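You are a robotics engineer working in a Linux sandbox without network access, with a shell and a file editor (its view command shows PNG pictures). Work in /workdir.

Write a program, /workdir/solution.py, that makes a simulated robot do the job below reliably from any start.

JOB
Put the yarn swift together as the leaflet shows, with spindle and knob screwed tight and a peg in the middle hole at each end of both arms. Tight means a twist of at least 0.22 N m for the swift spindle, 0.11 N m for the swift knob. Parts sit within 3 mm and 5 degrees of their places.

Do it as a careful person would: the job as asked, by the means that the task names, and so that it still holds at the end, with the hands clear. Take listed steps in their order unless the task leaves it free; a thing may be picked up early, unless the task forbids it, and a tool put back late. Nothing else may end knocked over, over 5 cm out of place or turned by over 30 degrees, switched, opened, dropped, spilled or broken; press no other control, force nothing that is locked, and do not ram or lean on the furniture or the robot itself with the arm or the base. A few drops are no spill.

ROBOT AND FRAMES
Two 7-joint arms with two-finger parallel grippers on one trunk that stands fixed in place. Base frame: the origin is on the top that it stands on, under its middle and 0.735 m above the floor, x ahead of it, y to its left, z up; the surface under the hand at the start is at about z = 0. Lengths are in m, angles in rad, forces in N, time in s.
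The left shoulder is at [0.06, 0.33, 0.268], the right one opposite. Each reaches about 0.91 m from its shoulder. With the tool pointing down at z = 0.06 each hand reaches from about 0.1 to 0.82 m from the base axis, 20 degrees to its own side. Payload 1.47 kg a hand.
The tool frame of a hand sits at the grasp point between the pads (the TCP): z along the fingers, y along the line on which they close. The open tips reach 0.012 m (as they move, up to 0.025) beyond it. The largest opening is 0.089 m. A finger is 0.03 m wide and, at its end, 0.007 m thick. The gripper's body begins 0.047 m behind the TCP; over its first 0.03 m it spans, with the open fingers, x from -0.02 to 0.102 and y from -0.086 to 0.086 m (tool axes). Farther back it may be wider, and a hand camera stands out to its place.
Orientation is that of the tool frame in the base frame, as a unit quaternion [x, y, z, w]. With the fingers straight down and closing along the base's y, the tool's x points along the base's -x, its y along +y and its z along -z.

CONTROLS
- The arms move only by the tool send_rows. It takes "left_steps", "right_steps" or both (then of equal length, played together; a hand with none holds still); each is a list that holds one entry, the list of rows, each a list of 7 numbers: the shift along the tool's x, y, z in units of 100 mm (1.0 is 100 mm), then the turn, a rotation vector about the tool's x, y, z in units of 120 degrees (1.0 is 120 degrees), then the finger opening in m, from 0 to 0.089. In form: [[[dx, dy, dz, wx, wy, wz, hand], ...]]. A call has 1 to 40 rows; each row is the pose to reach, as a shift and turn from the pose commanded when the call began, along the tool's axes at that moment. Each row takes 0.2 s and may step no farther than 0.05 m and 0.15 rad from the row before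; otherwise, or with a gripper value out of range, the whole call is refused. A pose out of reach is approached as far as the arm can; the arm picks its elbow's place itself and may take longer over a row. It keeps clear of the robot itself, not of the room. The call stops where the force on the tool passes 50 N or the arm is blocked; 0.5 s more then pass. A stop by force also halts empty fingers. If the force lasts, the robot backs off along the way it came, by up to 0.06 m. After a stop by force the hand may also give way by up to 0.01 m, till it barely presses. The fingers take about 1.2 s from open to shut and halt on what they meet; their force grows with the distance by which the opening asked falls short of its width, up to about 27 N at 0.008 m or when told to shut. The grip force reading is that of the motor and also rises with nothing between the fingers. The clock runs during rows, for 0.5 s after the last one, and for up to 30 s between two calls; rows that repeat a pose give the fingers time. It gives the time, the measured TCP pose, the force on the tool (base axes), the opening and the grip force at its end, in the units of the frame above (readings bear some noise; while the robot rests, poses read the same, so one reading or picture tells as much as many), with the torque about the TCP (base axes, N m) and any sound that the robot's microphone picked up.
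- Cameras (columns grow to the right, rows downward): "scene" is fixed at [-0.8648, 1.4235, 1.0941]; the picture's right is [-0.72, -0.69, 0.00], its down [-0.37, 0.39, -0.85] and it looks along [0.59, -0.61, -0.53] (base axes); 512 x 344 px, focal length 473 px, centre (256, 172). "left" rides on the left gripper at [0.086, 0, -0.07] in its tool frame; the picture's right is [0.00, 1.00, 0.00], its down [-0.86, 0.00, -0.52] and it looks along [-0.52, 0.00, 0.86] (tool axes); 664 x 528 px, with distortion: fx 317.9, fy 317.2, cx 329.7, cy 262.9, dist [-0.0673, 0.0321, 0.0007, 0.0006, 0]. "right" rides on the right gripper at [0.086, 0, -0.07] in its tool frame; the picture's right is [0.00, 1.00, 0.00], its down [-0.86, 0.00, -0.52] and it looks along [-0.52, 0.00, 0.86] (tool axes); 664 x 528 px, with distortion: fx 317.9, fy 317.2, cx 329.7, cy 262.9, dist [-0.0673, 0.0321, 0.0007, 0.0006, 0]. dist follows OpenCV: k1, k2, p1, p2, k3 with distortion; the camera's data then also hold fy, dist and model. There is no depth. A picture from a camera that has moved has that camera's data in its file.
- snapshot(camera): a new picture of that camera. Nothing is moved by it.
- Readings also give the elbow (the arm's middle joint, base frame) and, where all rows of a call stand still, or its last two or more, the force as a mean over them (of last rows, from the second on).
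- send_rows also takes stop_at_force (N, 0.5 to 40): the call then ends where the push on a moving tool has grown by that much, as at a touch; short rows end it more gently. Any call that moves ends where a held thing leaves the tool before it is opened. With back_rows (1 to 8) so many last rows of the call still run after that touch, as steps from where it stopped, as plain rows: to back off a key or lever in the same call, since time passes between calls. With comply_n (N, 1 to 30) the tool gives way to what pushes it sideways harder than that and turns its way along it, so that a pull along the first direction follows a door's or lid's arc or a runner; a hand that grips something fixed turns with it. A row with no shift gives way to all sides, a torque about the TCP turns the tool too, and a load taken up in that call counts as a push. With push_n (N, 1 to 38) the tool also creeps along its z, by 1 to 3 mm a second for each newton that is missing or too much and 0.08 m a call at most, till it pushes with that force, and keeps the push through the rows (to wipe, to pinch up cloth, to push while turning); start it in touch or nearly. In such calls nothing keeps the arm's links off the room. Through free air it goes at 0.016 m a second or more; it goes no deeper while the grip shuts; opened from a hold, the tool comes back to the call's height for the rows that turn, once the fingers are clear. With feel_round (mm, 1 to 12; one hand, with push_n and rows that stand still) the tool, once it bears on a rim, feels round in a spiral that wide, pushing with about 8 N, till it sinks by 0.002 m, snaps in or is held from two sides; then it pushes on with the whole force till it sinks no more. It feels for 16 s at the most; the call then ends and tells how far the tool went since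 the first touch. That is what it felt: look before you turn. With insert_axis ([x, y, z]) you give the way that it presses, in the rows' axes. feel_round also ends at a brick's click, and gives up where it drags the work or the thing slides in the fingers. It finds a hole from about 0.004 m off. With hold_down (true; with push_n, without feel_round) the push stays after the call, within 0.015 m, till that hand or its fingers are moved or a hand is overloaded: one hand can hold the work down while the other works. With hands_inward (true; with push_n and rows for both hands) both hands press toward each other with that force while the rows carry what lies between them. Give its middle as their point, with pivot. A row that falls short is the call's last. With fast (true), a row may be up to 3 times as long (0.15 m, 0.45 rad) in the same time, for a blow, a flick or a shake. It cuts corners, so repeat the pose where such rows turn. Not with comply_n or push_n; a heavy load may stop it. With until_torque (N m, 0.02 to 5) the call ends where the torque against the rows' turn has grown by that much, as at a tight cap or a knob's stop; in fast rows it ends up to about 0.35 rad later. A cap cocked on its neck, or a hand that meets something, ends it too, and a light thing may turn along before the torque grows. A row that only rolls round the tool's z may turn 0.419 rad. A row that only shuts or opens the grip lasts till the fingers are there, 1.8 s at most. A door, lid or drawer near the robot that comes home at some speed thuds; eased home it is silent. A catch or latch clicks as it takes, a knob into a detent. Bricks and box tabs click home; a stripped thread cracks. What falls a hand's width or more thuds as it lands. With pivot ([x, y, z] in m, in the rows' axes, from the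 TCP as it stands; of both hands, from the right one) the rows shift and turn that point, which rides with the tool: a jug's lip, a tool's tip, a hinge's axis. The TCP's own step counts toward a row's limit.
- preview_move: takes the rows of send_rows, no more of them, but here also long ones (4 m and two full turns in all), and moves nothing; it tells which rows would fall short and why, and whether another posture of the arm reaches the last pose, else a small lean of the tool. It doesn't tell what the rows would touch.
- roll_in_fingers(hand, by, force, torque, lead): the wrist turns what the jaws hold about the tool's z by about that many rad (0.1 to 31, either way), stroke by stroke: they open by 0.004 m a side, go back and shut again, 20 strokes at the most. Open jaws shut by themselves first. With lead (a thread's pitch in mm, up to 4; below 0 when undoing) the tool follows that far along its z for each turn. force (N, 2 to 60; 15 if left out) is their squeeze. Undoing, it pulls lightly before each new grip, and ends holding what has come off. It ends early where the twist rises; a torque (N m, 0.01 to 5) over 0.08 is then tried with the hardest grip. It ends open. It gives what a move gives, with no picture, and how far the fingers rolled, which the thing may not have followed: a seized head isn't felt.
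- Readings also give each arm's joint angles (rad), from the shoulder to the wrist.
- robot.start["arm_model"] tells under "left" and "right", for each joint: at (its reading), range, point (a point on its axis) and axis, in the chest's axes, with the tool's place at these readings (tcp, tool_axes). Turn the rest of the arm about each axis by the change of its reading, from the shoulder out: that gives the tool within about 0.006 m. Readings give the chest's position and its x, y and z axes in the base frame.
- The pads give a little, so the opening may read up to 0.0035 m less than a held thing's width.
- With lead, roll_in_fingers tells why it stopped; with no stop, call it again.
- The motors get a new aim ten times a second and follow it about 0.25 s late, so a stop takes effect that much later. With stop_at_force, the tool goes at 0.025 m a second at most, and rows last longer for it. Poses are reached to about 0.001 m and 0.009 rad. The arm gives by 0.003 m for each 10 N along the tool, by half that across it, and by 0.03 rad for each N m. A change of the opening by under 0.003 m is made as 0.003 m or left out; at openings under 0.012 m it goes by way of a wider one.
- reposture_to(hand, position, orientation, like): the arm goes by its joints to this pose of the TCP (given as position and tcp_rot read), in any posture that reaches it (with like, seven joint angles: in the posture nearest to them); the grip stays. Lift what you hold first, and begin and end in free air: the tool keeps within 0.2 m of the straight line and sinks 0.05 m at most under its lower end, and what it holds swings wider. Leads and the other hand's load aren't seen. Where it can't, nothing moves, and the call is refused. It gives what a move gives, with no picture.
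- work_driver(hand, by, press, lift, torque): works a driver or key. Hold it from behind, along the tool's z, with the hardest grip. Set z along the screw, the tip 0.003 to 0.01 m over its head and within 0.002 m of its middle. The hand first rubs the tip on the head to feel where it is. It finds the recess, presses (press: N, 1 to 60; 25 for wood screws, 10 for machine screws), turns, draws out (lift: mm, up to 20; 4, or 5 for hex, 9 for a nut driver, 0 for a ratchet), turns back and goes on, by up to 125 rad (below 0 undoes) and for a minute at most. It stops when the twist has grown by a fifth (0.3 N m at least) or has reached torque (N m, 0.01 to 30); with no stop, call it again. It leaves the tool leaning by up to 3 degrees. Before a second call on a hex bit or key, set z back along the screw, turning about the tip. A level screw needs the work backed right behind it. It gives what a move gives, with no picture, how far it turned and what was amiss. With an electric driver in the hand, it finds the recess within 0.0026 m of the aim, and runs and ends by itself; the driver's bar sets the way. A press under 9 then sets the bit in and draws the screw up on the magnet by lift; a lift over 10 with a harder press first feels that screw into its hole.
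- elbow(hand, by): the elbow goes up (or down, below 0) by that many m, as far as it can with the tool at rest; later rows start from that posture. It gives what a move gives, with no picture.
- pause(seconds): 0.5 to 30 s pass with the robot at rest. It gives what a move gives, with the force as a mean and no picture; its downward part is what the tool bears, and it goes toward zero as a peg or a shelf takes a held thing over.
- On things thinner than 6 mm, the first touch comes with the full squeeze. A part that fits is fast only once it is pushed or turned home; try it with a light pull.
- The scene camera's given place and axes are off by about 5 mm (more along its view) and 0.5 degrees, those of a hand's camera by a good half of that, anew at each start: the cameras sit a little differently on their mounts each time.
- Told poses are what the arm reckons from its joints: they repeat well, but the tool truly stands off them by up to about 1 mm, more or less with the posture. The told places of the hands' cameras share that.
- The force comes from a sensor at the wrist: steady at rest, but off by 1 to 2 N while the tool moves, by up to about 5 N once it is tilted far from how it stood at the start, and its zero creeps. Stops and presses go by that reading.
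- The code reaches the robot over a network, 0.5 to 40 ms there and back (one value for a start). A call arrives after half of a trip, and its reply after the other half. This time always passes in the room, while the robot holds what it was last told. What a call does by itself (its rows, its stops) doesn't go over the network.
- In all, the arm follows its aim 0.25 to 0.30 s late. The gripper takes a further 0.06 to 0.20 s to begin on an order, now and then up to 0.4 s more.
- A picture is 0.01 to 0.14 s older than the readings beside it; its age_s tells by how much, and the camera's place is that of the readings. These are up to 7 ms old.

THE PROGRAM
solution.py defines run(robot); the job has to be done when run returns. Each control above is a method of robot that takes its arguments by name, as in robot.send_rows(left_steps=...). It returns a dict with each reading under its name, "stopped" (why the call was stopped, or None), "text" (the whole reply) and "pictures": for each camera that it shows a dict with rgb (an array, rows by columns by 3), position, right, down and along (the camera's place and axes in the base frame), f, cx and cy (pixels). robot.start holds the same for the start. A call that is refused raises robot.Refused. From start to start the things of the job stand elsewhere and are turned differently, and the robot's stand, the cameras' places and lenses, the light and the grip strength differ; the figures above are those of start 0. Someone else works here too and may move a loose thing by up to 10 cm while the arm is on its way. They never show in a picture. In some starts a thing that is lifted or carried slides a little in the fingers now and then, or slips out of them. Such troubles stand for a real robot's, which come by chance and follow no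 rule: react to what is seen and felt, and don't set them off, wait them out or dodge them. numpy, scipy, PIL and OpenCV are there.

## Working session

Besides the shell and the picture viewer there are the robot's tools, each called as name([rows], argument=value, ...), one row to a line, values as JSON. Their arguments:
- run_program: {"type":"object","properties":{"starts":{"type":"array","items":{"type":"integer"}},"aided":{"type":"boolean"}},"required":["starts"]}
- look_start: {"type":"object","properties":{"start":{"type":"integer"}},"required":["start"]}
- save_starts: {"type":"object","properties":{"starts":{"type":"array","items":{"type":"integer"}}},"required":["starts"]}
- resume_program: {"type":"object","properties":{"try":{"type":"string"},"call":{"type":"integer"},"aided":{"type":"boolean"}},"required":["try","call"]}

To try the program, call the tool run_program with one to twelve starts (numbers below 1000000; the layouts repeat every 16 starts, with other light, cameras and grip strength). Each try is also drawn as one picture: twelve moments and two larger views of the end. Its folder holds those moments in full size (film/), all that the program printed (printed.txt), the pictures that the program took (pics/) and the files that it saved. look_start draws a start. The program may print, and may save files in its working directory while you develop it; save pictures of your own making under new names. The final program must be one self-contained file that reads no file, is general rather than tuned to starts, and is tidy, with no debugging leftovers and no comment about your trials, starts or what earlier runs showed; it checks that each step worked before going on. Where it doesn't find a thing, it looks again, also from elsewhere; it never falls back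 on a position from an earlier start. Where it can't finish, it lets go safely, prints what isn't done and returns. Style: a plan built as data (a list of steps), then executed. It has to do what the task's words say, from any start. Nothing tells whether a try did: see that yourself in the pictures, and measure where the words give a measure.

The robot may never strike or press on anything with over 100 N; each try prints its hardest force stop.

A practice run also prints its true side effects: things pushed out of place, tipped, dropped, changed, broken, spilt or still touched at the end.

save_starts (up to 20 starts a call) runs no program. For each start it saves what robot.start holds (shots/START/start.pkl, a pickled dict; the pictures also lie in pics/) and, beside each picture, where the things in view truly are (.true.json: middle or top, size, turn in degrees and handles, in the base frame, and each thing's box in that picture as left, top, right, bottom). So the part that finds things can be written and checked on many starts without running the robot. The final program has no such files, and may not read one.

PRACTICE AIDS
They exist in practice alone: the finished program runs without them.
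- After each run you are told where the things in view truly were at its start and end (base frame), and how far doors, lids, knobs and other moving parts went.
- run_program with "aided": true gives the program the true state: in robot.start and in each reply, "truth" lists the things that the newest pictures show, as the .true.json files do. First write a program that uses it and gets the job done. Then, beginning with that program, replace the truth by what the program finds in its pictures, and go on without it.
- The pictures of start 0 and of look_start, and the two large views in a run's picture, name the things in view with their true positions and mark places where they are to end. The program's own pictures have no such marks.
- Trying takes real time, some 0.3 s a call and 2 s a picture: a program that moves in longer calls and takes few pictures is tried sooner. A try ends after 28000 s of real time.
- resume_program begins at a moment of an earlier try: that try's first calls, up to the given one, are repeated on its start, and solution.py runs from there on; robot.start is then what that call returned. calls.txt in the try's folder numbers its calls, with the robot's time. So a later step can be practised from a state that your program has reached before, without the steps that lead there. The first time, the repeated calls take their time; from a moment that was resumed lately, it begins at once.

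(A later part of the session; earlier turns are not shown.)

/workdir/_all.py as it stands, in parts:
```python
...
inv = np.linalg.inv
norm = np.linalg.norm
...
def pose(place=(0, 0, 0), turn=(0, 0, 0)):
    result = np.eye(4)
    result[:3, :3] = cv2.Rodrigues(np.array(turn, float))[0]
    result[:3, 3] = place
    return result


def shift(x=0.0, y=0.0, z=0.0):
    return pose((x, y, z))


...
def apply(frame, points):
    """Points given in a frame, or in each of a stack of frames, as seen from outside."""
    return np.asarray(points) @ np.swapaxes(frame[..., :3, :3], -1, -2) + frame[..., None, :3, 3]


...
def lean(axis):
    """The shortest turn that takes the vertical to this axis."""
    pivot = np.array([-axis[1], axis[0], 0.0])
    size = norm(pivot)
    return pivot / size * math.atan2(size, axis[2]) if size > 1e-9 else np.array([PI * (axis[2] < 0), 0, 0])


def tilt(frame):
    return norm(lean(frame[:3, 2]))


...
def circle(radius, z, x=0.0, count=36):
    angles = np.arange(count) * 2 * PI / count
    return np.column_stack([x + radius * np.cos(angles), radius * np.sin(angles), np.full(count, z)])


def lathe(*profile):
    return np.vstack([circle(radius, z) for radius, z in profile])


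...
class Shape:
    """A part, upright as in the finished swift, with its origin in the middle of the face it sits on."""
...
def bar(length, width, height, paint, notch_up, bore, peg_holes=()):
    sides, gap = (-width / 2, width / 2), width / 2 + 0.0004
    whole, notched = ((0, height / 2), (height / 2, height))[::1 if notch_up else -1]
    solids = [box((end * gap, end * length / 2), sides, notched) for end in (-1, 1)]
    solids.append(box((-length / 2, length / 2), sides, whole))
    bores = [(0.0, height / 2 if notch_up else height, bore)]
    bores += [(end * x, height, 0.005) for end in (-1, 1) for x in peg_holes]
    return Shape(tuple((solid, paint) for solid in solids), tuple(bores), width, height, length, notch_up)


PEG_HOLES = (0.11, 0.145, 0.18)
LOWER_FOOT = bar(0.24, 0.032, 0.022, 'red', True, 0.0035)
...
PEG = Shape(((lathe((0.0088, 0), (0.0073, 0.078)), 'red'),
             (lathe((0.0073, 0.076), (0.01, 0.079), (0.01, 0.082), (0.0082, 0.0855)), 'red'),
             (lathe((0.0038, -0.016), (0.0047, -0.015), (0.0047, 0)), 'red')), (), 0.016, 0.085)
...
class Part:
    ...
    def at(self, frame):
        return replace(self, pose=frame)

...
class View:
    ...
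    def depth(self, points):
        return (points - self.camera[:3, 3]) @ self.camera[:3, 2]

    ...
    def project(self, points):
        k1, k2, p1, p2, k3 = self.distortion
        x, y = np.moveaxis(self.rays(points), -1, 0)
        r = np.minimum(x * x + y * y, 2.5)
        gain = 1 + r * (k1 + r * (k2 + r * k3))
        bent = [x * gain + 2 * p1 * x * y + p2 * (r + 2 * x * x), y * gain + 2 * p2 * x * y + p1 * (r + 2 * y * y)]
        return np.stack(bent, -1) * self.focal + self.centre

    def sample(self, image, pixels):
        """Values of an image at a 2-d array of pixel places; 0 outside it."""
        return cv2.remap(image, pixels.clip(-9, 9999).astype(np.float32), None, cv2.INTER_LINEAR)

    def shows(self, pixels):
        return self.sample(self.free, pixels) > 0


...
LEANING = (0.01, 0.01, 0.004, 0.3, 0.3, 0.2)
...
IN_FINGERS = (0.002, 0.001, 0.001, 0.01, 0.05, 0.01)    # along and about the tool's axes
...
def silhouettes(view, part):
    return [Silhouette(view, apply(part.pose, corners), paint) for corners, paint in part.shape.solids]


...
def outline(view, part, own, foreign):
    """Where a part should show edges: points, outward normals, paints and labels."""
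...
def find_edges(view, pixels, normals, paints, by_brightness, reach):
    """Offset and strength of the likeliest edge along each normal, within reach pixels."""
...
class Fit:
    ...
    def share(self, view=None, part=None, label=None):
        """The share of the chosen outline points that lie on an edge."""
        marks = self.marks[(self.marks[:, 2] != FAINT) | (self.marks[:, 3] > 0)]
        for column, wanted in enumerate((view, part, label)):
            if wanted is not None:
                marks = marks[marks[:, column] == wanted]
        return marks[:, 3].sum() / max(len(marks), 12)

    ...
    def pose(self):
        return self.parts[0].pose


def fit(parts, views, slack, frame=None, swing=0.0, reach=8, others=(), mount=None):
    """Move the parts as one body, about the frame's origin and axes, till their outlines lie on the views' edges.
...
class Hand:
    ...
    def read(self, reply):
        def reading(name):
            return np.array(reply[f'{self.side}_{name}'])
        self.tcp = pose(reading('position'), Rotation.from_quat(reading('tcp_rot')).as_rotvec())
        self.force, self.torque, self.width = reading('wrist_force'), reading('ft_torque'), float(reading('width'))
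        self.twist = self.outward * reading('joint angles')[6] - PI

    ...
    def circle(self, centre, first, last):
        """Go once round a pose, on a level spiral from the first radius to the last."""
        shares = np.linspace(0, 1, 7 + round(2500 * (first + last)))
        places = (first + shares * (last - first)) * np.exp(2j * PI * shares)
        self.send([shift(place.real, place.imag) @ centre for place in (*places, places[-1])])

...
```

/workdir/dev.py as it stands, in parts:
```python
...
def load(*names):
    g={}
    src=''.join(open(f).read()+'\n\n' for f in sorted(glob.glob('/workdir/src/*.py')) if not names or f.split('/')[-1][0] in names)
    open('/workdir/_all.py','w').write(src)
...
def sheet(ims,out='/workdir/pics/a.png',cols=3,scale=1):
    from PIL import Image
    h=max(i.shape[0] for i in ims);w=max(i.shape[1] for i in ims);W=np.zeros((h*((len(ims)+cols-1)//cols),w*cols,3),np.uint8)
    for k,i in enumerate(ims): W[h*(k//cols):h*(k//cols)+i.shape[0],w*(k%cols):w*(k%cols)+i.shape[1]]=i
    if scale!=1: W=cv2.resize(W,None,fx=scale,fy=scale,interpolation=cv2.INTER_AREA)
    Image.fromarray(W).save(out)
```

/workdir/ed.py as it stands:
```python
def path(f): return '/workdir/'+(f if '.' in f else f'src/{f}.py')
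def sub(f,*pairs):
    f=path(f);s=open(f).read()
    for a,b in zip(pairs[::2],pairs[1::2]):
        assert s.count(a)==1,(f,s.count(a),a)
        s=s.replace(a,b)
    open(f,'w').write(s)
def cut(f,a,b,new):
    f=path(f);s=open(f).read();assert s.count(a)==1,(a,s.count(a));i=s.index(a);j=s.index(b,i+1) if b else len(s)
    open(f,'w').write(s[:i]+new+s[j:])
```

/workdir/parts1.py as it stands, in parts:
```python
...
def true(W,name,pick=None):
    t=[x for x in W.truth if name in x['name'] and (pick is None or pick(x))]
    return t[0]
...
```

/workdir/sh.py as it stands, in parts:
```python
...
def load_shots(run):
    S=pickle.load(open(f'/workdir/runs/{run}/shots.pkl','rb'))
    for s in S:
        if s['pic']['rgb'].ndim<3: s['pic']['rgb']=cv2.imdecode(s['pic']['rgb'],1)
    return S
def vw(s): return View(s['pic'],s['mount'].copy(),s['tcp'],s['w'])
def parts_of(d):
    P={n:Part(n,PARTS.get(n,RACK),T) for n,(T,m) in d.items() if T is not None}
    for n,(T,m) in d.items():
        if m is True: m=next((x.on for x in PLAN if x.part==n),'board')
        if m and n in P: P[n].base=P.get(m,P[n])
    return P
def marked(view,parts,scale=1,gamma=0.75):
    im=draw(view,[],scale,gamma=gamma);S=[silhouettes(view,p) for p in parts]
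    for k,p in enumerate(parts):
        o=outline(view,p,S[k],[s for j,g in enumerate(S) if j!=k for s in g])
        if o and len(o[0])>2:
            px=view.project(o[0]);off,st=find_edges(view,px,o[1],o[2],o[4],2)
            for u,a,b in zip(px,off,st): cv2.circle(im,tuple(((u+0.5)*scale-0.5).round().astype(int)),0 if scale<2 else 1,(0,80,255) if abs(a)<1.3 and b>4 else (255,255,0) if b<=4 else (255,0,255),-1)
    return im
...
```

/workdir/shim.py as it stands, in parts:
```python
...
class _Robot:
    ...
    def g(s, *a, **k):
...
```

View /workdir/pics/a.png

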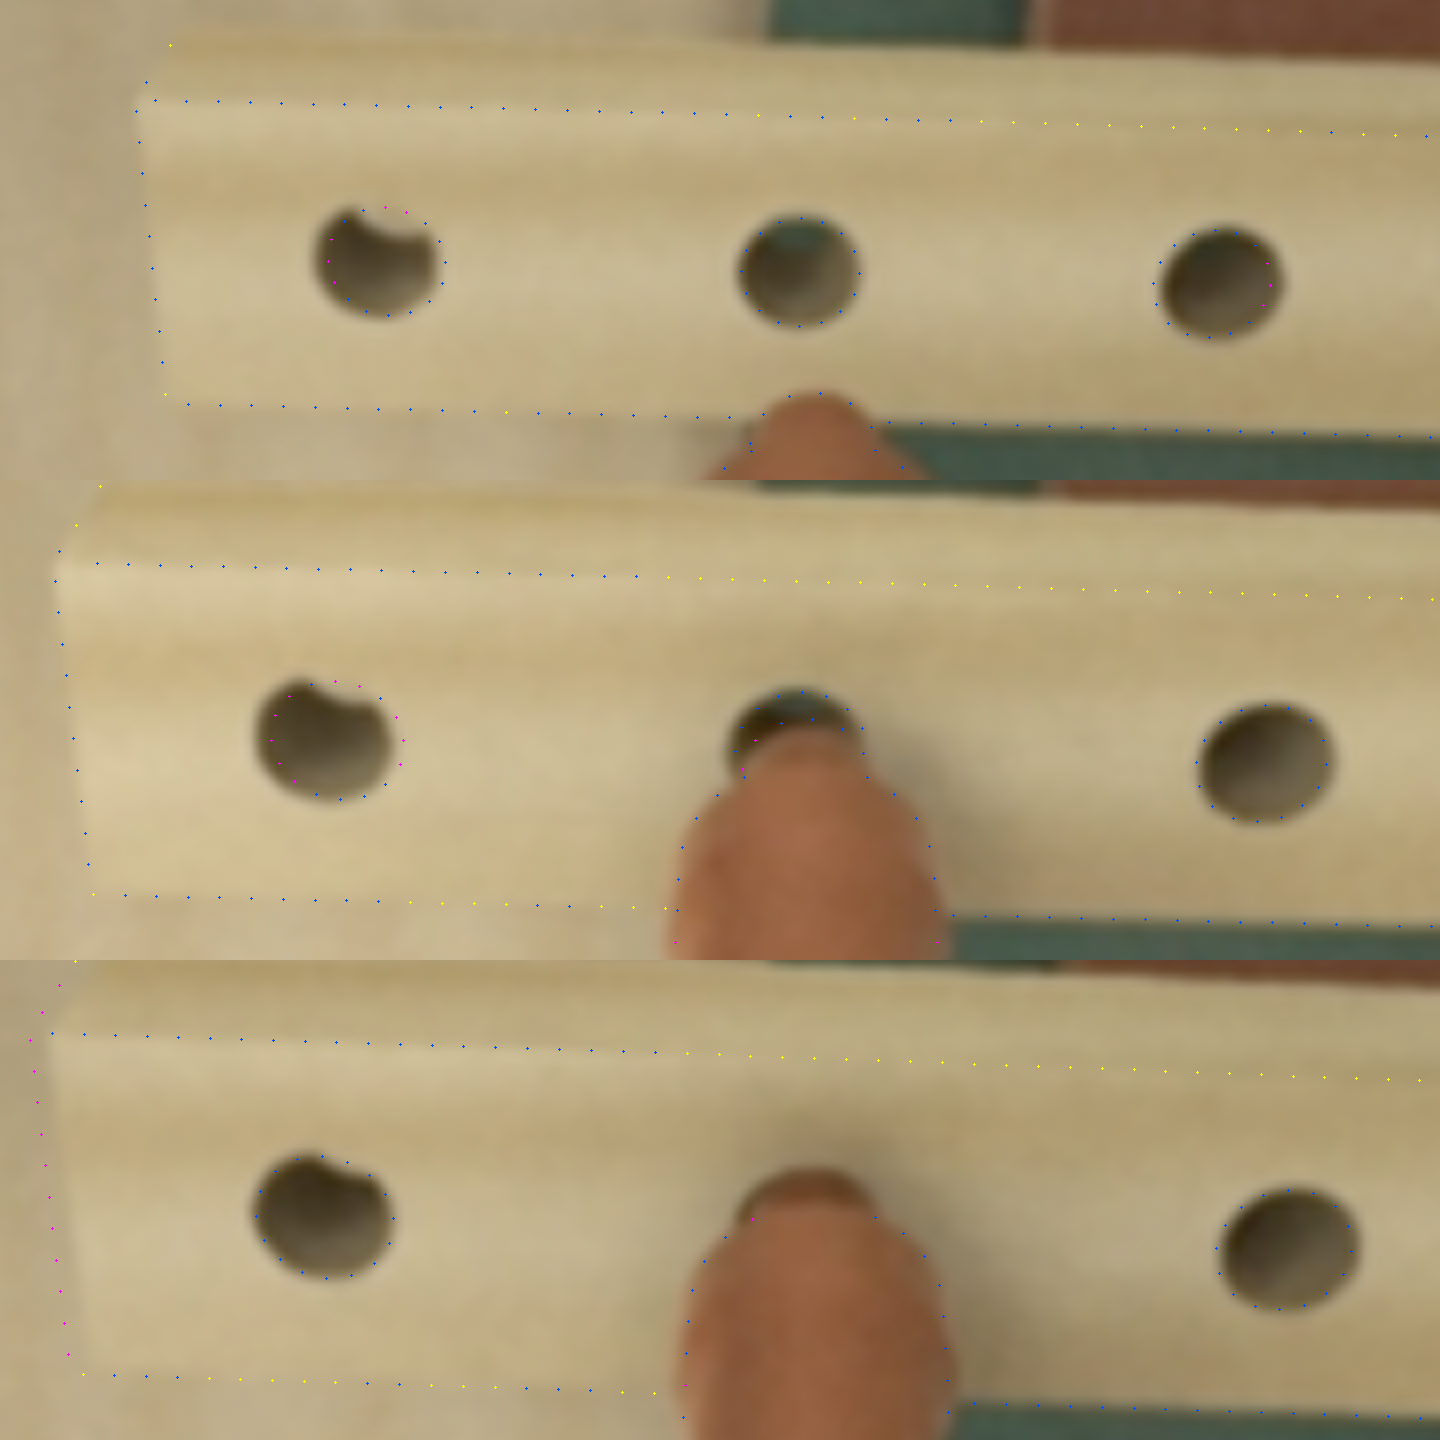

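```bash
cd /workdir && cat > t25.py <<'E'
from sh import *
import _all
ROCK=(0.002,0.002,0.0003,0.01,0.03,0.02)
HOLES=eval(sys.argv[1]) if len(sys.argv)>1 else (0.109,0.145,0.181)
res={k:[] for k in range(3)};ends=[]
for run in ['020_start19','020_start20','020_start30','020_start18','020_start24']:
  S=load_shots(run)
  for i,s in enumerate(S):
    if not (s['load'] or '').startswith('peg') or 'after' not in s: continue
    P=parts_of(s['after']);v=vw(s);peg=P[s['load']]
    arm=P['lower arm' if s['load'] in('peg 1','peg 2') else 'upper arm']
    arm.shape=bar(0.4,0.028,0.018,'pale',arm.shape.notch_up,0.0043,HOLES)
    oth=[p for p in P.values() if p is not arm]
    a=fit([arm],[v],ROCK,reach=8,others=oth);A=a.parts[0]
    if a.share()<0.6: continue
    pts,nr,pa,lab,bb=outline(v,A,silhouettes(v,A),[x for p in oth for x in silhouettes(v,p)])
    px=v.project(pts);off,st=find_edges(v,px,nr,pa,bb,3);loc=apply(inv(A.pose),pts);out=[]
    for l in range(2,8):
        m=(lab==l)&(st>6)&(np.abs(off)<2.5)
        if m.sum()<11: continue
        x0=A.shape.bores[l-1][0];rad=(loc[m]-(x0,0,0.018))/0.005
        def pull(d): return ((v.project(pts[m]+1e-5*d@A.pose[:3,:3].T)-px[m])*nr[m]).sum(1)/1e-5
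        M=np.column_stack([pull(np.array([np.sign(x0),0,0.])),pull(np.array([0,1.,0])),pull(rad)])
        w=np.ones(m.sum())
        for _ in range(5):
            sol=np.linalg.lstsq(M*w[:,None],off[m]*w,rcond=None)[0];w=1/(1+((off[m]-M@sol)/0.4)**2)
        res[(l-2)%3].append(sol*1000);out.append((l,(sol*1000).round(2).tolist()))
    print(run[-2:],i,'%.2f'%a.share(),'tilt %.2f'%np.degrees(tilt(A.pose)),out)
for k in res: print(k,len(res[k]),np.median(res[k],0),np.std(res[k],0))
E
python t25.py | tail -22
```

```text
18 83 0.97 tilt 0.22 [(2, [0.07, -0.01, 0.13]), (3, [0.02, 0.01, 0.15]), (4, [-0.03, 0.06, 0.13])]
18 84 0.97 tilt 0.32 [(2, [0.0, 0.02, 0.17]), (3, [0.04, 0.06, 0.13]), (4, [-0.07, 0.1, 0.16])]
24 76 1.00 tilt 0.14 [(5, [0.12, -0.04, 0.16]), (6, [-0.01, -0.04, 0.12]), (7, [-0.06, -0.06, 0.11])]
24 80 1.00 tilt 0.17 [(2, [0.06, -0.05, 0.12]), (3, [-0.04, -0.09, 0.16]), (4, [-0.04, -0.06, 0.13])]
24 84 0.96 tilt 1.64 [(5, [-0.05, -0.11, 0.16]), (6, [-0.03, -0.12, 0.15]), (7, [0.01, -0.09, 0.11])]
24 85 0.93 tilt 1.32 [(5, [-0.05, -0.07, 0.16]), (6, [-0.05, -0.2, 0.17]), (7, [0.04, -0.19, 0.13])]
24 86 0.95 tilt 1.18 [(5, [0.02, -0.14, 0.11]), (6, [-0.07, -0.1, 0.13]), (7, [0.01, -0.18, 0.17])]
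24 87 0.95 tilt 0.99 [(5, [-0.03, -0.11, 0.14]), (6, [-0.01, -0.17, 0.12]), (7, [-0.01, -0.1, 0.15])]
24 88 0.95 tilt 0.70 [(5, [-0.01, -0.06, 0.14]), (6, [0.02, -0.11, 0.16]), (7, [-0.07, -0.1, 0.12])]
24 94 0.93 tilt 0.70 [(2, [0.0, 0.07, 0.02]), (3, [-0.03, -0.04, 0.0]), (4, [-0.02, 0.14, 0.02]), (5, [0.08, 0.09, 0.13]), (6, [0.01, 0.07, 0.15]), (7, [-0.06, 0.13, 0.17])]
24 95 0.90 tilt 0.68 [(2, [-0.06, -0.02, -0.0]), (3, [-0.02, 0.01, 0.02]), (4, [0.01, -0.0, -0.03]), (5, [0.05, 0.08, 0.09]), (6, [-0.01, 0.06, 0.11]), (7, [-0.05, 0.21, 0.29])]
24 96 0.89 tilt 0.58 [(2, [-0.03, 0.09, 0.04]), (5, [0.0, 0.06, 0.12]), (6, [0.0, 0.1, 0.15]), (7, [-0.02, 0.13, 0.2])]
24 97 0.92 tilt 0.55 [(2, [-0.06, 0.06, 0.09]), (5, [0.07, 0.11, 0.15]), (6, [0.01, 0.09, 0.1]), (7, [-0.05, -0.0, 0.14])]
24 98 0.91 tilt 0.34 [(2, [0.03, 0.1, 0.04]), (5, [-0.04, 0.1, 0.19]), (6, [-0.03, 0.09, 0.11]), (7, [0.03, 0.05, 0.19])]
24 104 0.93 tilt 0.29 [(2, [-0.05, 0.03, 0.0]), (3, [-0.07, 0.13, -0.07]), (4, [0.0, 0.02, -0.02]), (5, [-0.0, 0.09, 0.11]), (6, [-0.01, 0.06, 0.15]), (7, [-0.02, 0.31, 0.37])]
24 105 0.93 tilt 0.23 [(2, [-0.02, 0.06, -0.03]), (3, [0.01, 0.03, -0.02]), (4, [-0.06, 0.0, -0.07]), (5, [0.07, 0.1, 0.14]), (6, [-0.04, 0.08, 0.13]), (7, [-0.03, 0.18, 0.29])]
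24 112 0.74 tilt 0.22 []
24 113 0.72 tilt 0.30 []
24 114 0.86 tilt 0.29 []
0 50 [0.0242 0.0192 0.1441] [0.0494 0.0625 0.0651]
1 47 [ 0.0077 -0.0031  0.1462] [0.0372 0.0697 0.0642]
2 47 [-0.0271  0.0021  0.1336] [0.0383 0.0892 0.0848]
```

```bash
cd /workdir && python - <<'E'
from ed import *
sub('a_geom','PEG_HOLES = (0.11, 0.145, 0.18)','PEG_HOLES = (0.109, 0.145, 0.181)','(end * x, height, 0.005)','(end * x, height, 0.00515)')
E
cat > t26.py <<'E'
from sh import *
rows=[]
for run in ['020_start19','020_start20','020_start30','020_start24','022_start19']:
  S=load_shots(run)
  for i,s in enumerate(S):
    if not (s['load'] or '').startswith('peg') or (run[2]=='2' and i>5): continue
    P=parts_of(s.get('after',s['before']));v=vw(s);peg=P[s['load']];pads=s['tcp']@shift(z=0.015)
    if tilt(s['tcp'])<3.0: continue
    f=fit([peg],[v],IN_FINGERS,pads,reach=6);A=f.parts[0]
    pts,nr,pa,lab,bb=outline(v,A,silhouettes(v,A),[]);px=v.project(pts);off,st=find_edges(v,px,nr,pa,bb,3);loc=apply(inv(A.pose),pts)
    mm=v.depth(pts)/v.focal[0]*1000;g=inv(s['tcp'])@f.pose
    print(run[-2:],i,'%.2f'%f.share(),(g[:3,3]*1000).round(2),np.degrees(lean(-g[:3,2]))[:2].round(2))
    for l,o,t,k,n,m in zip(loc,off,st,lab,nr,mm):
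        if k==0 and t>5: rows.append((l[2]*1000,o*m,n[0],n[1],norm(l[:2])*1000))
R=np.array(rows)
for a,b in ((-17,-15.01),(-15.01,-8),(-8,-0.01),(-0.01,0.01),(0.01,5),(5,10),(10,15),(15,20),(20,30),(30,40),(40,50),(50,60),(60,76),(76,90)):
    m=(R[:,0]>a)&(R[:,0]<=b)
    for nm,k in (('L',m&(R[:,2]<-0.7)),('R',m&(R[:,2]>0.7)),('U',m&(R[:,3]<-0.7)),('D',m&(R[:,3]>0.7))):
        if k.sum()>3: print('%5.0f %5.0f'%(a,b),nm,k.sum(),'r %.2f  off %.2f sd %.2f'%(R[k,4].mean(),np.median(R[k,1]),R[k,1].std()))
E
python t26.py; python - <<'E'
import sys;sys.argv=['x']
exec(open('/workdir/sh.py').read().split("if __name__")[0])
S=load_shots('022_start19');ims=[]
for i in (2,3):
    s=S[i];v=vw(s);P=parts_of(s['before']);peg=P['peg 4'];f=fit([peg],[v],IN_FINGERS,s['tcp']@shift(z=0.015),reach=6)
    im=marked(v,f.parts,6,gamma=0.6);ims.append(im[225*6:420*6,280*6:380*6])
sheet(ims,cols=2)
E
```

```text
19 61 0.82 [ 0.82  0.24 83.06] [-0.38 -0.45]
19 65 0.87 [ 0.05  0.95 82.58] [-0.61 -0.42]
19 69 0.85 [-0.84  0.53 82.43] [-0.37 -0.45]
19 73 0.81 [-0.47  0.49 82.58] [-0.33 -0.13]
20 69 0.70 [-0.15  0.77 83.54] [-0.22 -0.95]
20 73 0.83 [ 0.79  0.51 82.82] [-0.31  0.14]
20 77 0.67 [ 0.13  0.07 83.36] [-0.17  0.95]
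20 81 0.76 [-1.57 -0.17 87.66] [ 0.16 -2.97]
20 82 0.76 [-1.76 -0.53 87.54] [ 0.27 -3.18]
30 64 0.85 [ 0.01 -0.46 82.9 ] [ 0.31 -0.17]
30 68 0.79 [-0.38 -0.86 83.03] [0.2  0.08]
30 72 0.79 [-0.61 -0.3  83.86] [ 0.19 -0.62]
30 76 0.64 [-0.26 -0.22 83.23] [ 0.2  -0.92]
24 76 0.71 [-0.35 -0.1  82.95] [ 0.19 -0.19]
24 80 0.86 [ 0.15 -0.18 82.89] [ 0.34 -0.13]
24 84 0.79 [ 1.45  0.04 83.27] [0.21 0.13]
24 85 0.82 [ 0.16  0.07 83.21] [ 0.03 -0.67]
24 86 0.90 [-0.43  0.17 83.15] [ 0.04 -0.99]
24 87 0.85 [-1.06  0.56 83.54] [-0.11 -0.93]
24 88 0.85 [-1.46  0.4  83.51] [-0.02 -1.15]
19 2 0.82 [-0.59  0.14 81.91] [ 0.02 -0.64]
19 3 0.78 [-0.2   0.3  81.93] [-0.04 -0.32]
19 4 0.81 [ 0.11  0.23 82.11] [-0.05 -0.26]
19 5 0.77 [ 0.2   0.12 82.08] [ 0.02 -0.27]
  -15    -8 L 26 r 4.69  off 0.01 sd 0.70
  -15    -8 R 25 r 4.69  off -0.34 sd 0.34
  -15    -8 U 78 r 4.69  off -0.36 sd 0.39
   -0     0 L 53 r 8.78  off 0.28 sd 0.32
   -0     0 R 57 r 8.78  off 0.24 sd 0.28
   -0     0 U 80 r 8.78  off 0.18 sd 0.33
    0     5 L 27 r 8.76  off 0.61 sd 0.32
    0     5 R 26 r 8.75  off 0.37 sd 0.27
    5    10 L 30 r 8.66  off 0.78 sd 0.27
    5    10 R 28 r 8.66  off 0.57 sd 0.22
   10    15 L 26 r 8.56  off 0.73 sd 0.44
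   10    15 R 31 r 8.56  off 0.47 sd 0.54
   15    20 L 29 r 8.47  off -0.35 sd 0.37
   15    20 R 30 r 8.46  off -0.49 sd 0.28
   20    30 L 67 r 8.32  off -0.41 sd 0.21
   20    30 R 67 r 8.32  off -0.45 sd 0.32
   30    40 L 73 r 8.12  off -0.18 sd 0.16
   30    40 R 75 r 8.13  off -0.23 sd 0.19
   40    50 L 83 r 7.93  off -0.06 sd 0.11
   40    50 R 88 r 7.94  off -0.04 sd 0.10
   50    60 L 87 r 7.74  off 0.07 sd 0.11
   50    60 R 94 r 7.74  off 0.07 sd 0.12
   60    76 L 73 r 7.56  off 0.15 sd 0.16
   60    76 R 62 r 7.58  off 0.08 sd 0.19
   76    90 L 5 r 8.19  off 0.13 sd 0.10
   76    90 R 11 r 8.18  off 0.15 sd 0.29
   76    90 D 174 r 8.18  off 0.00 sd 0.23
```

View /workdir/pics/a.png

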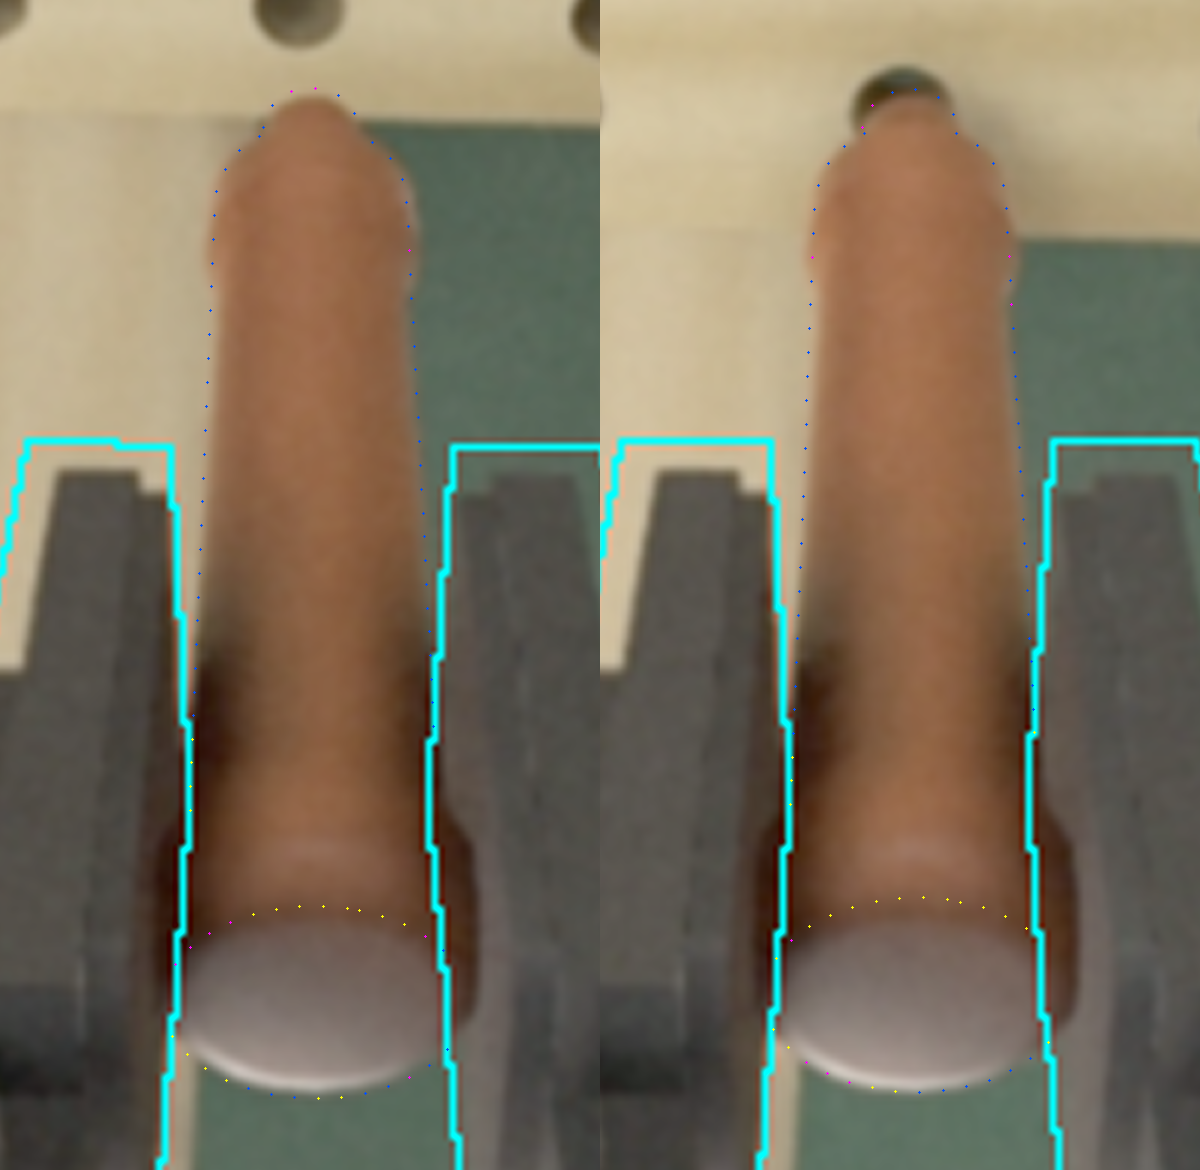

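```bash
cd /workdir && cat > t27.py <<'E'
from sh import *
ims=[]
for run in ['020_start24','020_start18','020_start20']:
  S=load_shots(run)
  for i,s in enumerate(S):
    if 'after' not in s: continue
    P=parts_of(s['after']);v=vw(s)
    for p in P.values():
        if p.shape is PEG and 1.3<tilt(p.pose)<1.9 and not s['load'] and 0.02<v.depth(p.middle)<0.2 and len(ims)<5:
            # rectified picture in the plane through the axis, square to the view
            f=fit([p],[v],LEANING,shift(*p.middle),reach=4);T=f.pose;ax=T[:3,2];d=p.middle-v.camera[:3,3];side=np.cross(ax,d);side/=norm(side)
            z,r=np.meshgrid(np.arange(-0.025,0.095,0.0001),np.arange(-0.014,0.014,0.0001))
            im=v.sample(v.image,v.project(T[:3,3]+z[...,None]*ax+r[...,None]*side));im=(255*(im/255)**0.6).astype(np.uint8)
            for c,_ in PEG.solids:
                for q in c[::36]:
                    for sg in (-1,1): cv2.circle(im,(round((q[2]+0.025)*1e4),round((sg*q[0]+0.014)*1e4)),2,(0,0,255),-1)
            print(run,i,p.name,'%.2f'%f.share(),v.depth(p.middle),'angle',np.degrees(np.arccos(ax@d/norm(d))));ims.append(im)
sheet(ims,cols=1)
E
python t27.py
```

```text
020_start24 110 peg 4 0.78 0.16173249267541562 angle 127.75441625997838
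020_start24 111 peg 4 0.50 0.12416113080735455 angle 141.41062971673747
020_start18 85 peg 4 0.88 0.19087664072871152 angle 89.34138094902609
```

View /workdir/pics/a.png

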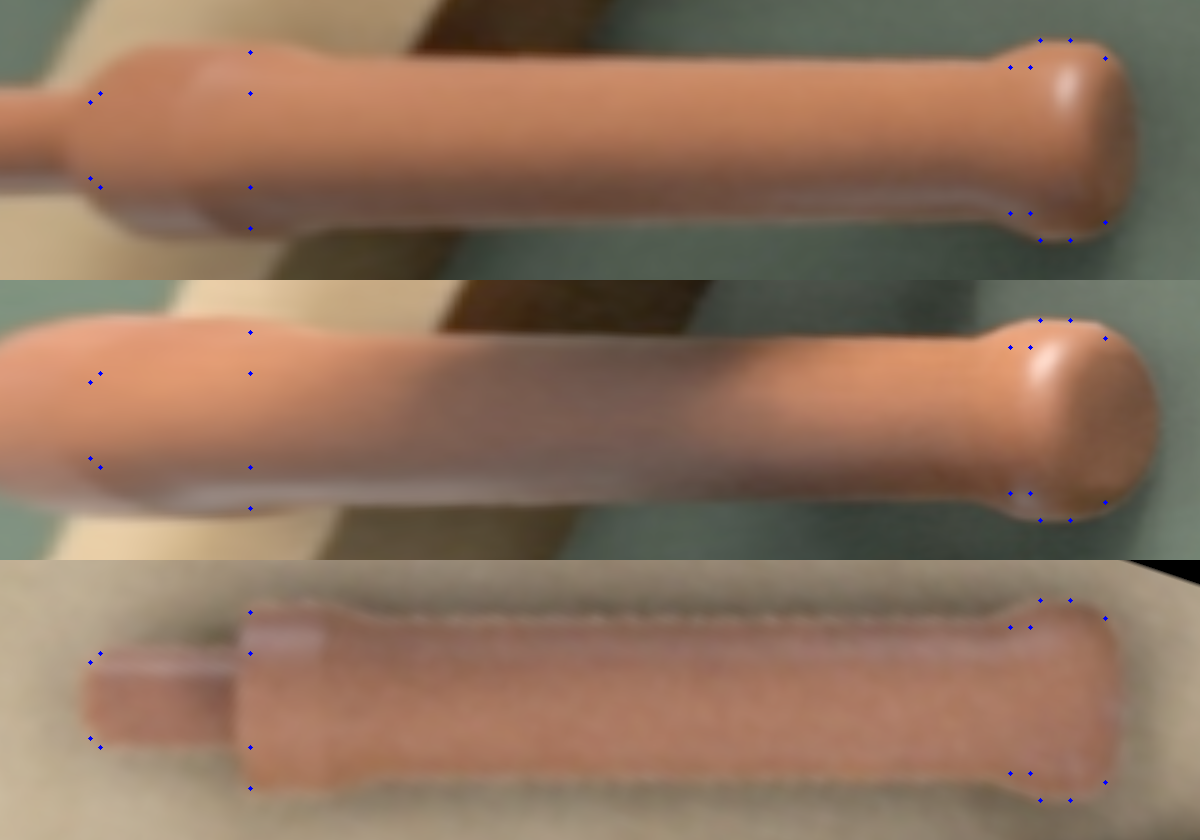

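```bash
cd /workdir && python - <<'E'
import json
for cam in ['scene','right']:
    for x in json.load(open(f'/workdir/shots/0/pics/000_{cam}.true.json'))['things']: print({k:v for k,v in x.items() if k not in('box',)})
E
cat > t28.py <<'E'
"""refine the peg's profile"""
from sh import *
import _all
def mkpeg(q):
    rp,lp,ch,rc,hc,hs,rs,h0,h1,h2,rh,top,rt=np.array(q)/1000
    return Shape(((lathe((rc,0),(rc,hc),(rs,hs)),'red'),(lathe((rs,0),(rs,h1)),'red'),(lathe((rs,h0),(rh,h1),(rh,h2),(rt,top)),'red'),(lathe((rp-ch,-lp),(rp,ch-lp),(rp,0)),'red')),(),0.016,0.085)
names='rp lp ch rc hc hs rs h0 h1 h2 rh top rt'.split()
q=np.array([4.8,16,1,9.4,9,13,8,75,79,82.5,10,86,8.])
D=[]
for run in ['020_start19','020_start20','020_start30','020_start24','020_start18']:
  S=load_shots(run)
  for i,s in enumerate(S):
    if 'after' not in s: continue
    P=parts_of(s['after']);v=vw(s)
    for p in P.values():
        if p.shape is PEG and 0.03<v.depth(p.middle)<0.22 and v.shows(v.project(p.middle)[None,None]).all():
            oth=[o for o in P.values() if o is not p]
            p=Part(p.name,mkpeg(q),p.pose);f=fit([p],[v],(0.002,0.002,0.002,0.03,0.03,0.01),shift(*p.middle),reach=4,others=oth)
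            if f.share()>0.7: D.append((v,f.parts[0],oth,p.name==s['load']))
print(len(D))
for it in range(4):
    A=np.zeros((13,13));b=np.zeros(13);sh=[]
    for k,(v,p,oth,held) in enumerate(D):
        p=Part(p.name,mkpeg(q),p.pose);f=fit([p],[v],(0.002,0.002,0.002,0.03,0.03,0.01),shift(*p.middle),reach=3,others=oth);p=f.parts[0];D[k]=(v,p,oth,held);sh.append(f.share())
        pts,nr,pa,lab,bb=outline(v,p,silhouettes(v,p),[x for o in oth for x in silhouettes(v,o)]);m=lab==0;pts,nr,pa,bb=pts[m],nr[m],pa[m],bb[m]
        px=v.project(pts);off,st=find_edges(v,px,nr,pa,bb,2);w=((st-2)/8).clip(0,1)/(1+(off/0.6)**2)**2
        rays=v.rays(pts)
        def dist(part): return np.array([(rays@s.normals.T-s.offsets).max(1) for s in silhouettes(v,part)]).min(0)*v.focal[0]
        d0=dist(p);J=[(d0-dist(Part('',mkpeg(q+0.05*np.eye(13)[j]),p.pose)))/0.05 for j in range(13)]
        Jp=np.array([(d0-dist(p.at(p.pose@pose(*np.split(1e-4*np.eye(6)[j],2)))))/1e-4 for j in range(5)]).T;J=np.array(J).T
        H=Jp.T@(Jp*w[:,None])+np.diag(np.array([0.002,0.002,0.002,0.03,0.03])**-2.)*0.3;K=np.linalg.solve(H,Jp.T*w)
        Jr=J-Jp@(K@J);r=off-Jp@(K@off);A+=Jr.T@(Jr*w[:,None]);b+=Jr.T@(w*r)
    prior=np.diag([0.2,0.3,1,0.2,0.1,0.1,0.2,0.1,0.1,0.1,0.2,50,0.3])*10
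    q=q+np.linalg.solve(A+prior,b);print('%.3f'%np.mean(sh),dict(zip(names,q.round(2).tolist())))
print(np.sqrt(np.diag(inv(A+prior))).round(2))
E
python t28.py
```

```text
{'name': 'upper swift foot', 'centre': [0.28, 0.614, 0.019], 'size': [0.24, 0.032, 0.022], 'yaw': -106.0, 'tilt': 1, 'foot_top_z': [0.006, 0.032]}
{'name': 'bearing ring', 'centre': [0.094, 0.521, 0.004], 'size': [0.03, 0.03, 0.008], 'yaw': 94.0, 'tilt': 0, 'foot_top_z': [0.0, 0.008]}
{'name': 'bearing ring', 'centre': [0.038, 0.538, 0.004], 'size': [0.03, 0.03, 0.008], 'yaw': -152.0, 'tilt': 0, 'foot_top_z': [0.0, 0.008]}
{'name': 'swift arm', 'centre': [0.394, 0.492, 0.018], 'size': [0.4, 0.028, 0.018], 'yaw': -84.0, 'tilt': 0, 'foot_top_z': [0.009, 0.027]}
{'name': 'swift arm', 'centre': [0.405, -0.045, 0.018], 'size': [0.4, 0.028, 0.018], 'yaw': -90.0, 'tilt': 180, 'foot_top_z': [0.009, 0.027]}
{'name': 'swift peg', 'centre': [0.29, -0.06, 0.062], 'size': [0.02, 0.02, 0.101], 'yaw': -90.0, 'tilt': 0, 'foot_top_z': [0.011, 0.112]}
{'name': 'swift peg', 'centre': [0.29, -0.108, 0.062], 'size': [0.02, 0.02, 0.101], 'yaw': -90.0, 'tilt': 0, 'foot_top_z': [0.011, 0.112]}
{'name': 'swift peg', 'centre': [0.29, -0.156, 0.062], 'size': [0.02, 0.02, 0.101], 'yaw': -90.0, 'tilt': 0, 'foot_top_z': [0.011, 0.112]}
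{'name': 'swift peg', 'centre': [0.29, -0.204, 0.062], 'size': [0.02, 0.02, 0.101], 'yaw': -90.0, 'tilt': 0, 'foot_top_z': [0.011, 0.112]}
{'name': 'swift spindle', 'centre': [0.211, 0.286, 0.026], 'size': [0.034, 0.034, 0.085], 'yaw': -87.0, 'tilt': 90, 'foot_top_z': [0.009, 0.043]}
{'name': 'swift knob', 'centre': [0.232, -0.086, 0.021], 'size': [0.032, 0.032, 0.024], 'yaw': -77.0, 'tilt': 0, 'foot_top_z': [0.009, 0.033]}
{'name': 'yarn swift leaflet', 'centre': [0.569, 0.268, 0.133], 'size': [0.42, 0.193, 0.265], 'yaw': -90.0, 'tilt': 0, 'foot_top_z': [0.0, 0.265]}
{'name': 'lower swift foot', 'centre': [0.29, 0.2, 0.02], 'size': [0.24, 0.032, 0.022], 'yaw': -90.0, 'tilt': 0, 'foot_top_z': [0.009, 0.031]}
{'name': 'green work board', 'centre': [0.29, 0.2, 0.014], 'size': [0.92, 0.3, 0.028], 'yaw': -90.0, 'tilt': 0, 'foot_top_z': [0.0, 0.028]}
{'name': 'upper swift foot', 'centre': [0.28, 0.614, 0.019], 'size': [0.24, 0.032, 0.022], 'yaw': -106.0, 'tilt': 1, 'foot_top_z': [0.006, 0.032]}
{'name': 'bearing ring', 'centre': [0.094, 0.521, 0.004], 'size': [0.03, 0.03, 0.008], 'yaw': 94.0, 'tilt': 0, 'foot_top_z': [0.0, 0.008]}
{'name': 'bearing ring', 'centre': [0.038, 0.538, 0.004], 'size': [0.03, 0.03, 0.008], 'yaw': -152.0, 'tilt': 0, 'foot_top_z': [0.0, 0.008]}
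{'name': 'swift arm', 'centre': [0.394, 0.492, 0.018], 'size': [0.4, 0.028, 0.018], 'yaw': -84.0, 'tilt': 0, 'foot_top_z': [0.009, 0.027]}
{'name': 'swift arm', 'centre': [0.405, -0.045, 0.018], 'size': [0.4, 0.028, 0.018], 'yaw': -90.0, 'tilt': 180, 'foot_top_z': [0.009, 0.027]}
{'name': 'swift peg', 'centre': [0.29, -0.06, 0.062], 'size': [0.02, 0.02, 0.101], 'yaw': -90.0, 'tilt': 0, 'foot_top_z': [0.011, 0.112]}
{'name': 'swift peg', 'centre': [0.29, -0.108, 0.062], 'size': [0.02, 0.02, 0.101], 'yaw': -90.0, 'tilt': 0, 'foot_top_z': [0.011, 0.112]}
{'name': 'swift peg', 'centre': [0.29, -0.156, 0.062], 'size': [0.02, 0.02, 0.101], 'yaw': -90.0, 'tilt': 0, 'foot_top_z': [0.011, 0.112]}
{'name': 'swift peg', 'centre': [0.29, -0.204, 0.062], 'size': [0.02, 0.02, 0.101], 'yaw': -90.0, 'tilt': 0, 'foot_top_z': [0.011, 0.112]}
{'name': 'swift spindle', 'centre': [0.211, 0.286, 0.026], 'size': [0.034, 0.034, 0.085], 'yaw': -87.0, 'tilt': 90, 'foot_top_z': [0.009, 0.043]}
{'name': 'swift knob', 'centre': [0.232, -0.086, 0.021], 'size': [0.032, 0.032, 0.024], 'yaw': -77.0, 'tilt': 0, 'foot_top_z': [0.009, 0.033]}
{'name': 'yarn swift leaflet', 'centre': [0.569, 0.268, 0.133], 'size': [0.42, 0.193, 0.265], 'yaw': -90.0, 'tilt': 0, 'foot_top_z': [0.0, 0.265]}
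{'name': 'lower swift foot', 'centre': [0.29, 0.2, 0.02], 'size': [0.24, 0.032, 0.022], 'yaw': -90.0, 'tilt': 0, 'foot_top_z': [0.009, 0.031]}
{'name': 'green work board', 'centre': [0.29, 0.2, 0.014], 'size': [0.92, 0.3, 0.028], 'yaw': -90.0, 'tilt': 0, 'foot_top_z': [0.0, 0.028]}
183
0.920 {'rp': 4.85, 'lp': 15.88, 'ch': 1.11, 'rc': 9.4, 'hc': 9.09, 'hs': 13.12, 'rs': 7.98, 'h0': 74.61, 'h1': 79.29, 'h2': 83.19, 'rh': 9.92, 'top': 85.99, 'rt': 8.28}
0.926 {'rp': 4.88, 'lp': 15.84, 'ch': 1.18, 'rc': 9.41, 'hc': 9.17, 'hs': 13.27, 'rs': 7.97, 'h0': 74.49, 'h1': 79.57, 'h2': 83.66, 'rh': 9.88, 'top': 85.98, 'rt': 8.52}
0.926 {'rp': 4.9, 'lp': 15.83, 'ch': 1.24, 'rc': 9.41, 'hc': 9.23, 'hs': 13.37, 'rs': 7.98, 'h0': 74.53, 'h1': 79.75, 'h2': 83.95, 'rh': 9.88, 'top': 85.97, 'rt': 8.7}
0.926 {'rp': 4.91, 'lp': 15.84, 'ch': 1.3, 'rc': 9.42, 'hc': 9.28, 'hs': 13.6, 'rs': 7.98, 'h0': 74.54, 'h1': 79.87, 'h2': 84.11, 'rh': 9.88, 'top': 85.96, 'rt': 8.81}
[0.1  0.35 0.28 0.03 0.28 0.59 0.03 0.39 0.14 0.11 0.04 0.04 0.07]
```

```bash
cd /workdir && sed -i 's/q=np.array(\[4.8,16,1,9.4,9,13,8,75,79,82.5,10,86,8.\])/q=np.array([4.9,16,1.2,9.4,8.5,12.5,8,73.8,79,83,9.9,85,8.7])/; s/prior=np.diag(\[0.2,0.3,1,/prior=np.diag([0.2,20,1,/' t28.py && python t28.py
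```

```text
183
0.924 {'rp': 4.9, 'lp': 15.99, 'ch': 1.37, 'rc': 9.39, 'hc': 8.67, 'hs': 12.73, 'rs': 7.96, 'h0': 73.67, 'h1': 79.01, 'h2': 83.18, 'rh': 9.86, 'top': 85.0, 'rt': 8.81}
0.925 {'rp': 4.91, 'lp': 15.99, 'ch': 1.51, 'rc': 9.38, 'hc': 8.8, 'hs': 12.91, 'rs': 7.95, 'h0': 73.64, 'h1': 79.05, 'h2': 83.28, 'rh': 9.85, 'top': 85.0, 'rt': 8.87}
0.927 {'rp': 4.91, 'lp': 15.99, 'ch': 1.59, 'rc': 9.37, 'hc': 8.9, 'hs': 13.14, 'rs': 7.95, 'h0': 73.68, 'h1': 79.08, 'h2': 83.33, 'rh': 9.85, 'top': 85.0, 'rt': 8.92}
0.928 {'rp': 4.91, 'lp': 15.99, 'ch': 1.64, 'rc': 9.37, 'hc': 8.95, 'hs': 13.3, 'rs': 7.95, 'h0': 73.69, 'h1': 79.1, 'h2': 83.36, 'rh': 9.85, 'top': 85.0, 'rt': 8.95}
[0.08 0.07 0.23 0.03 0.26 0.54 0.03 0.37 0.13 0.1  0.04 0.04 0.06]
```

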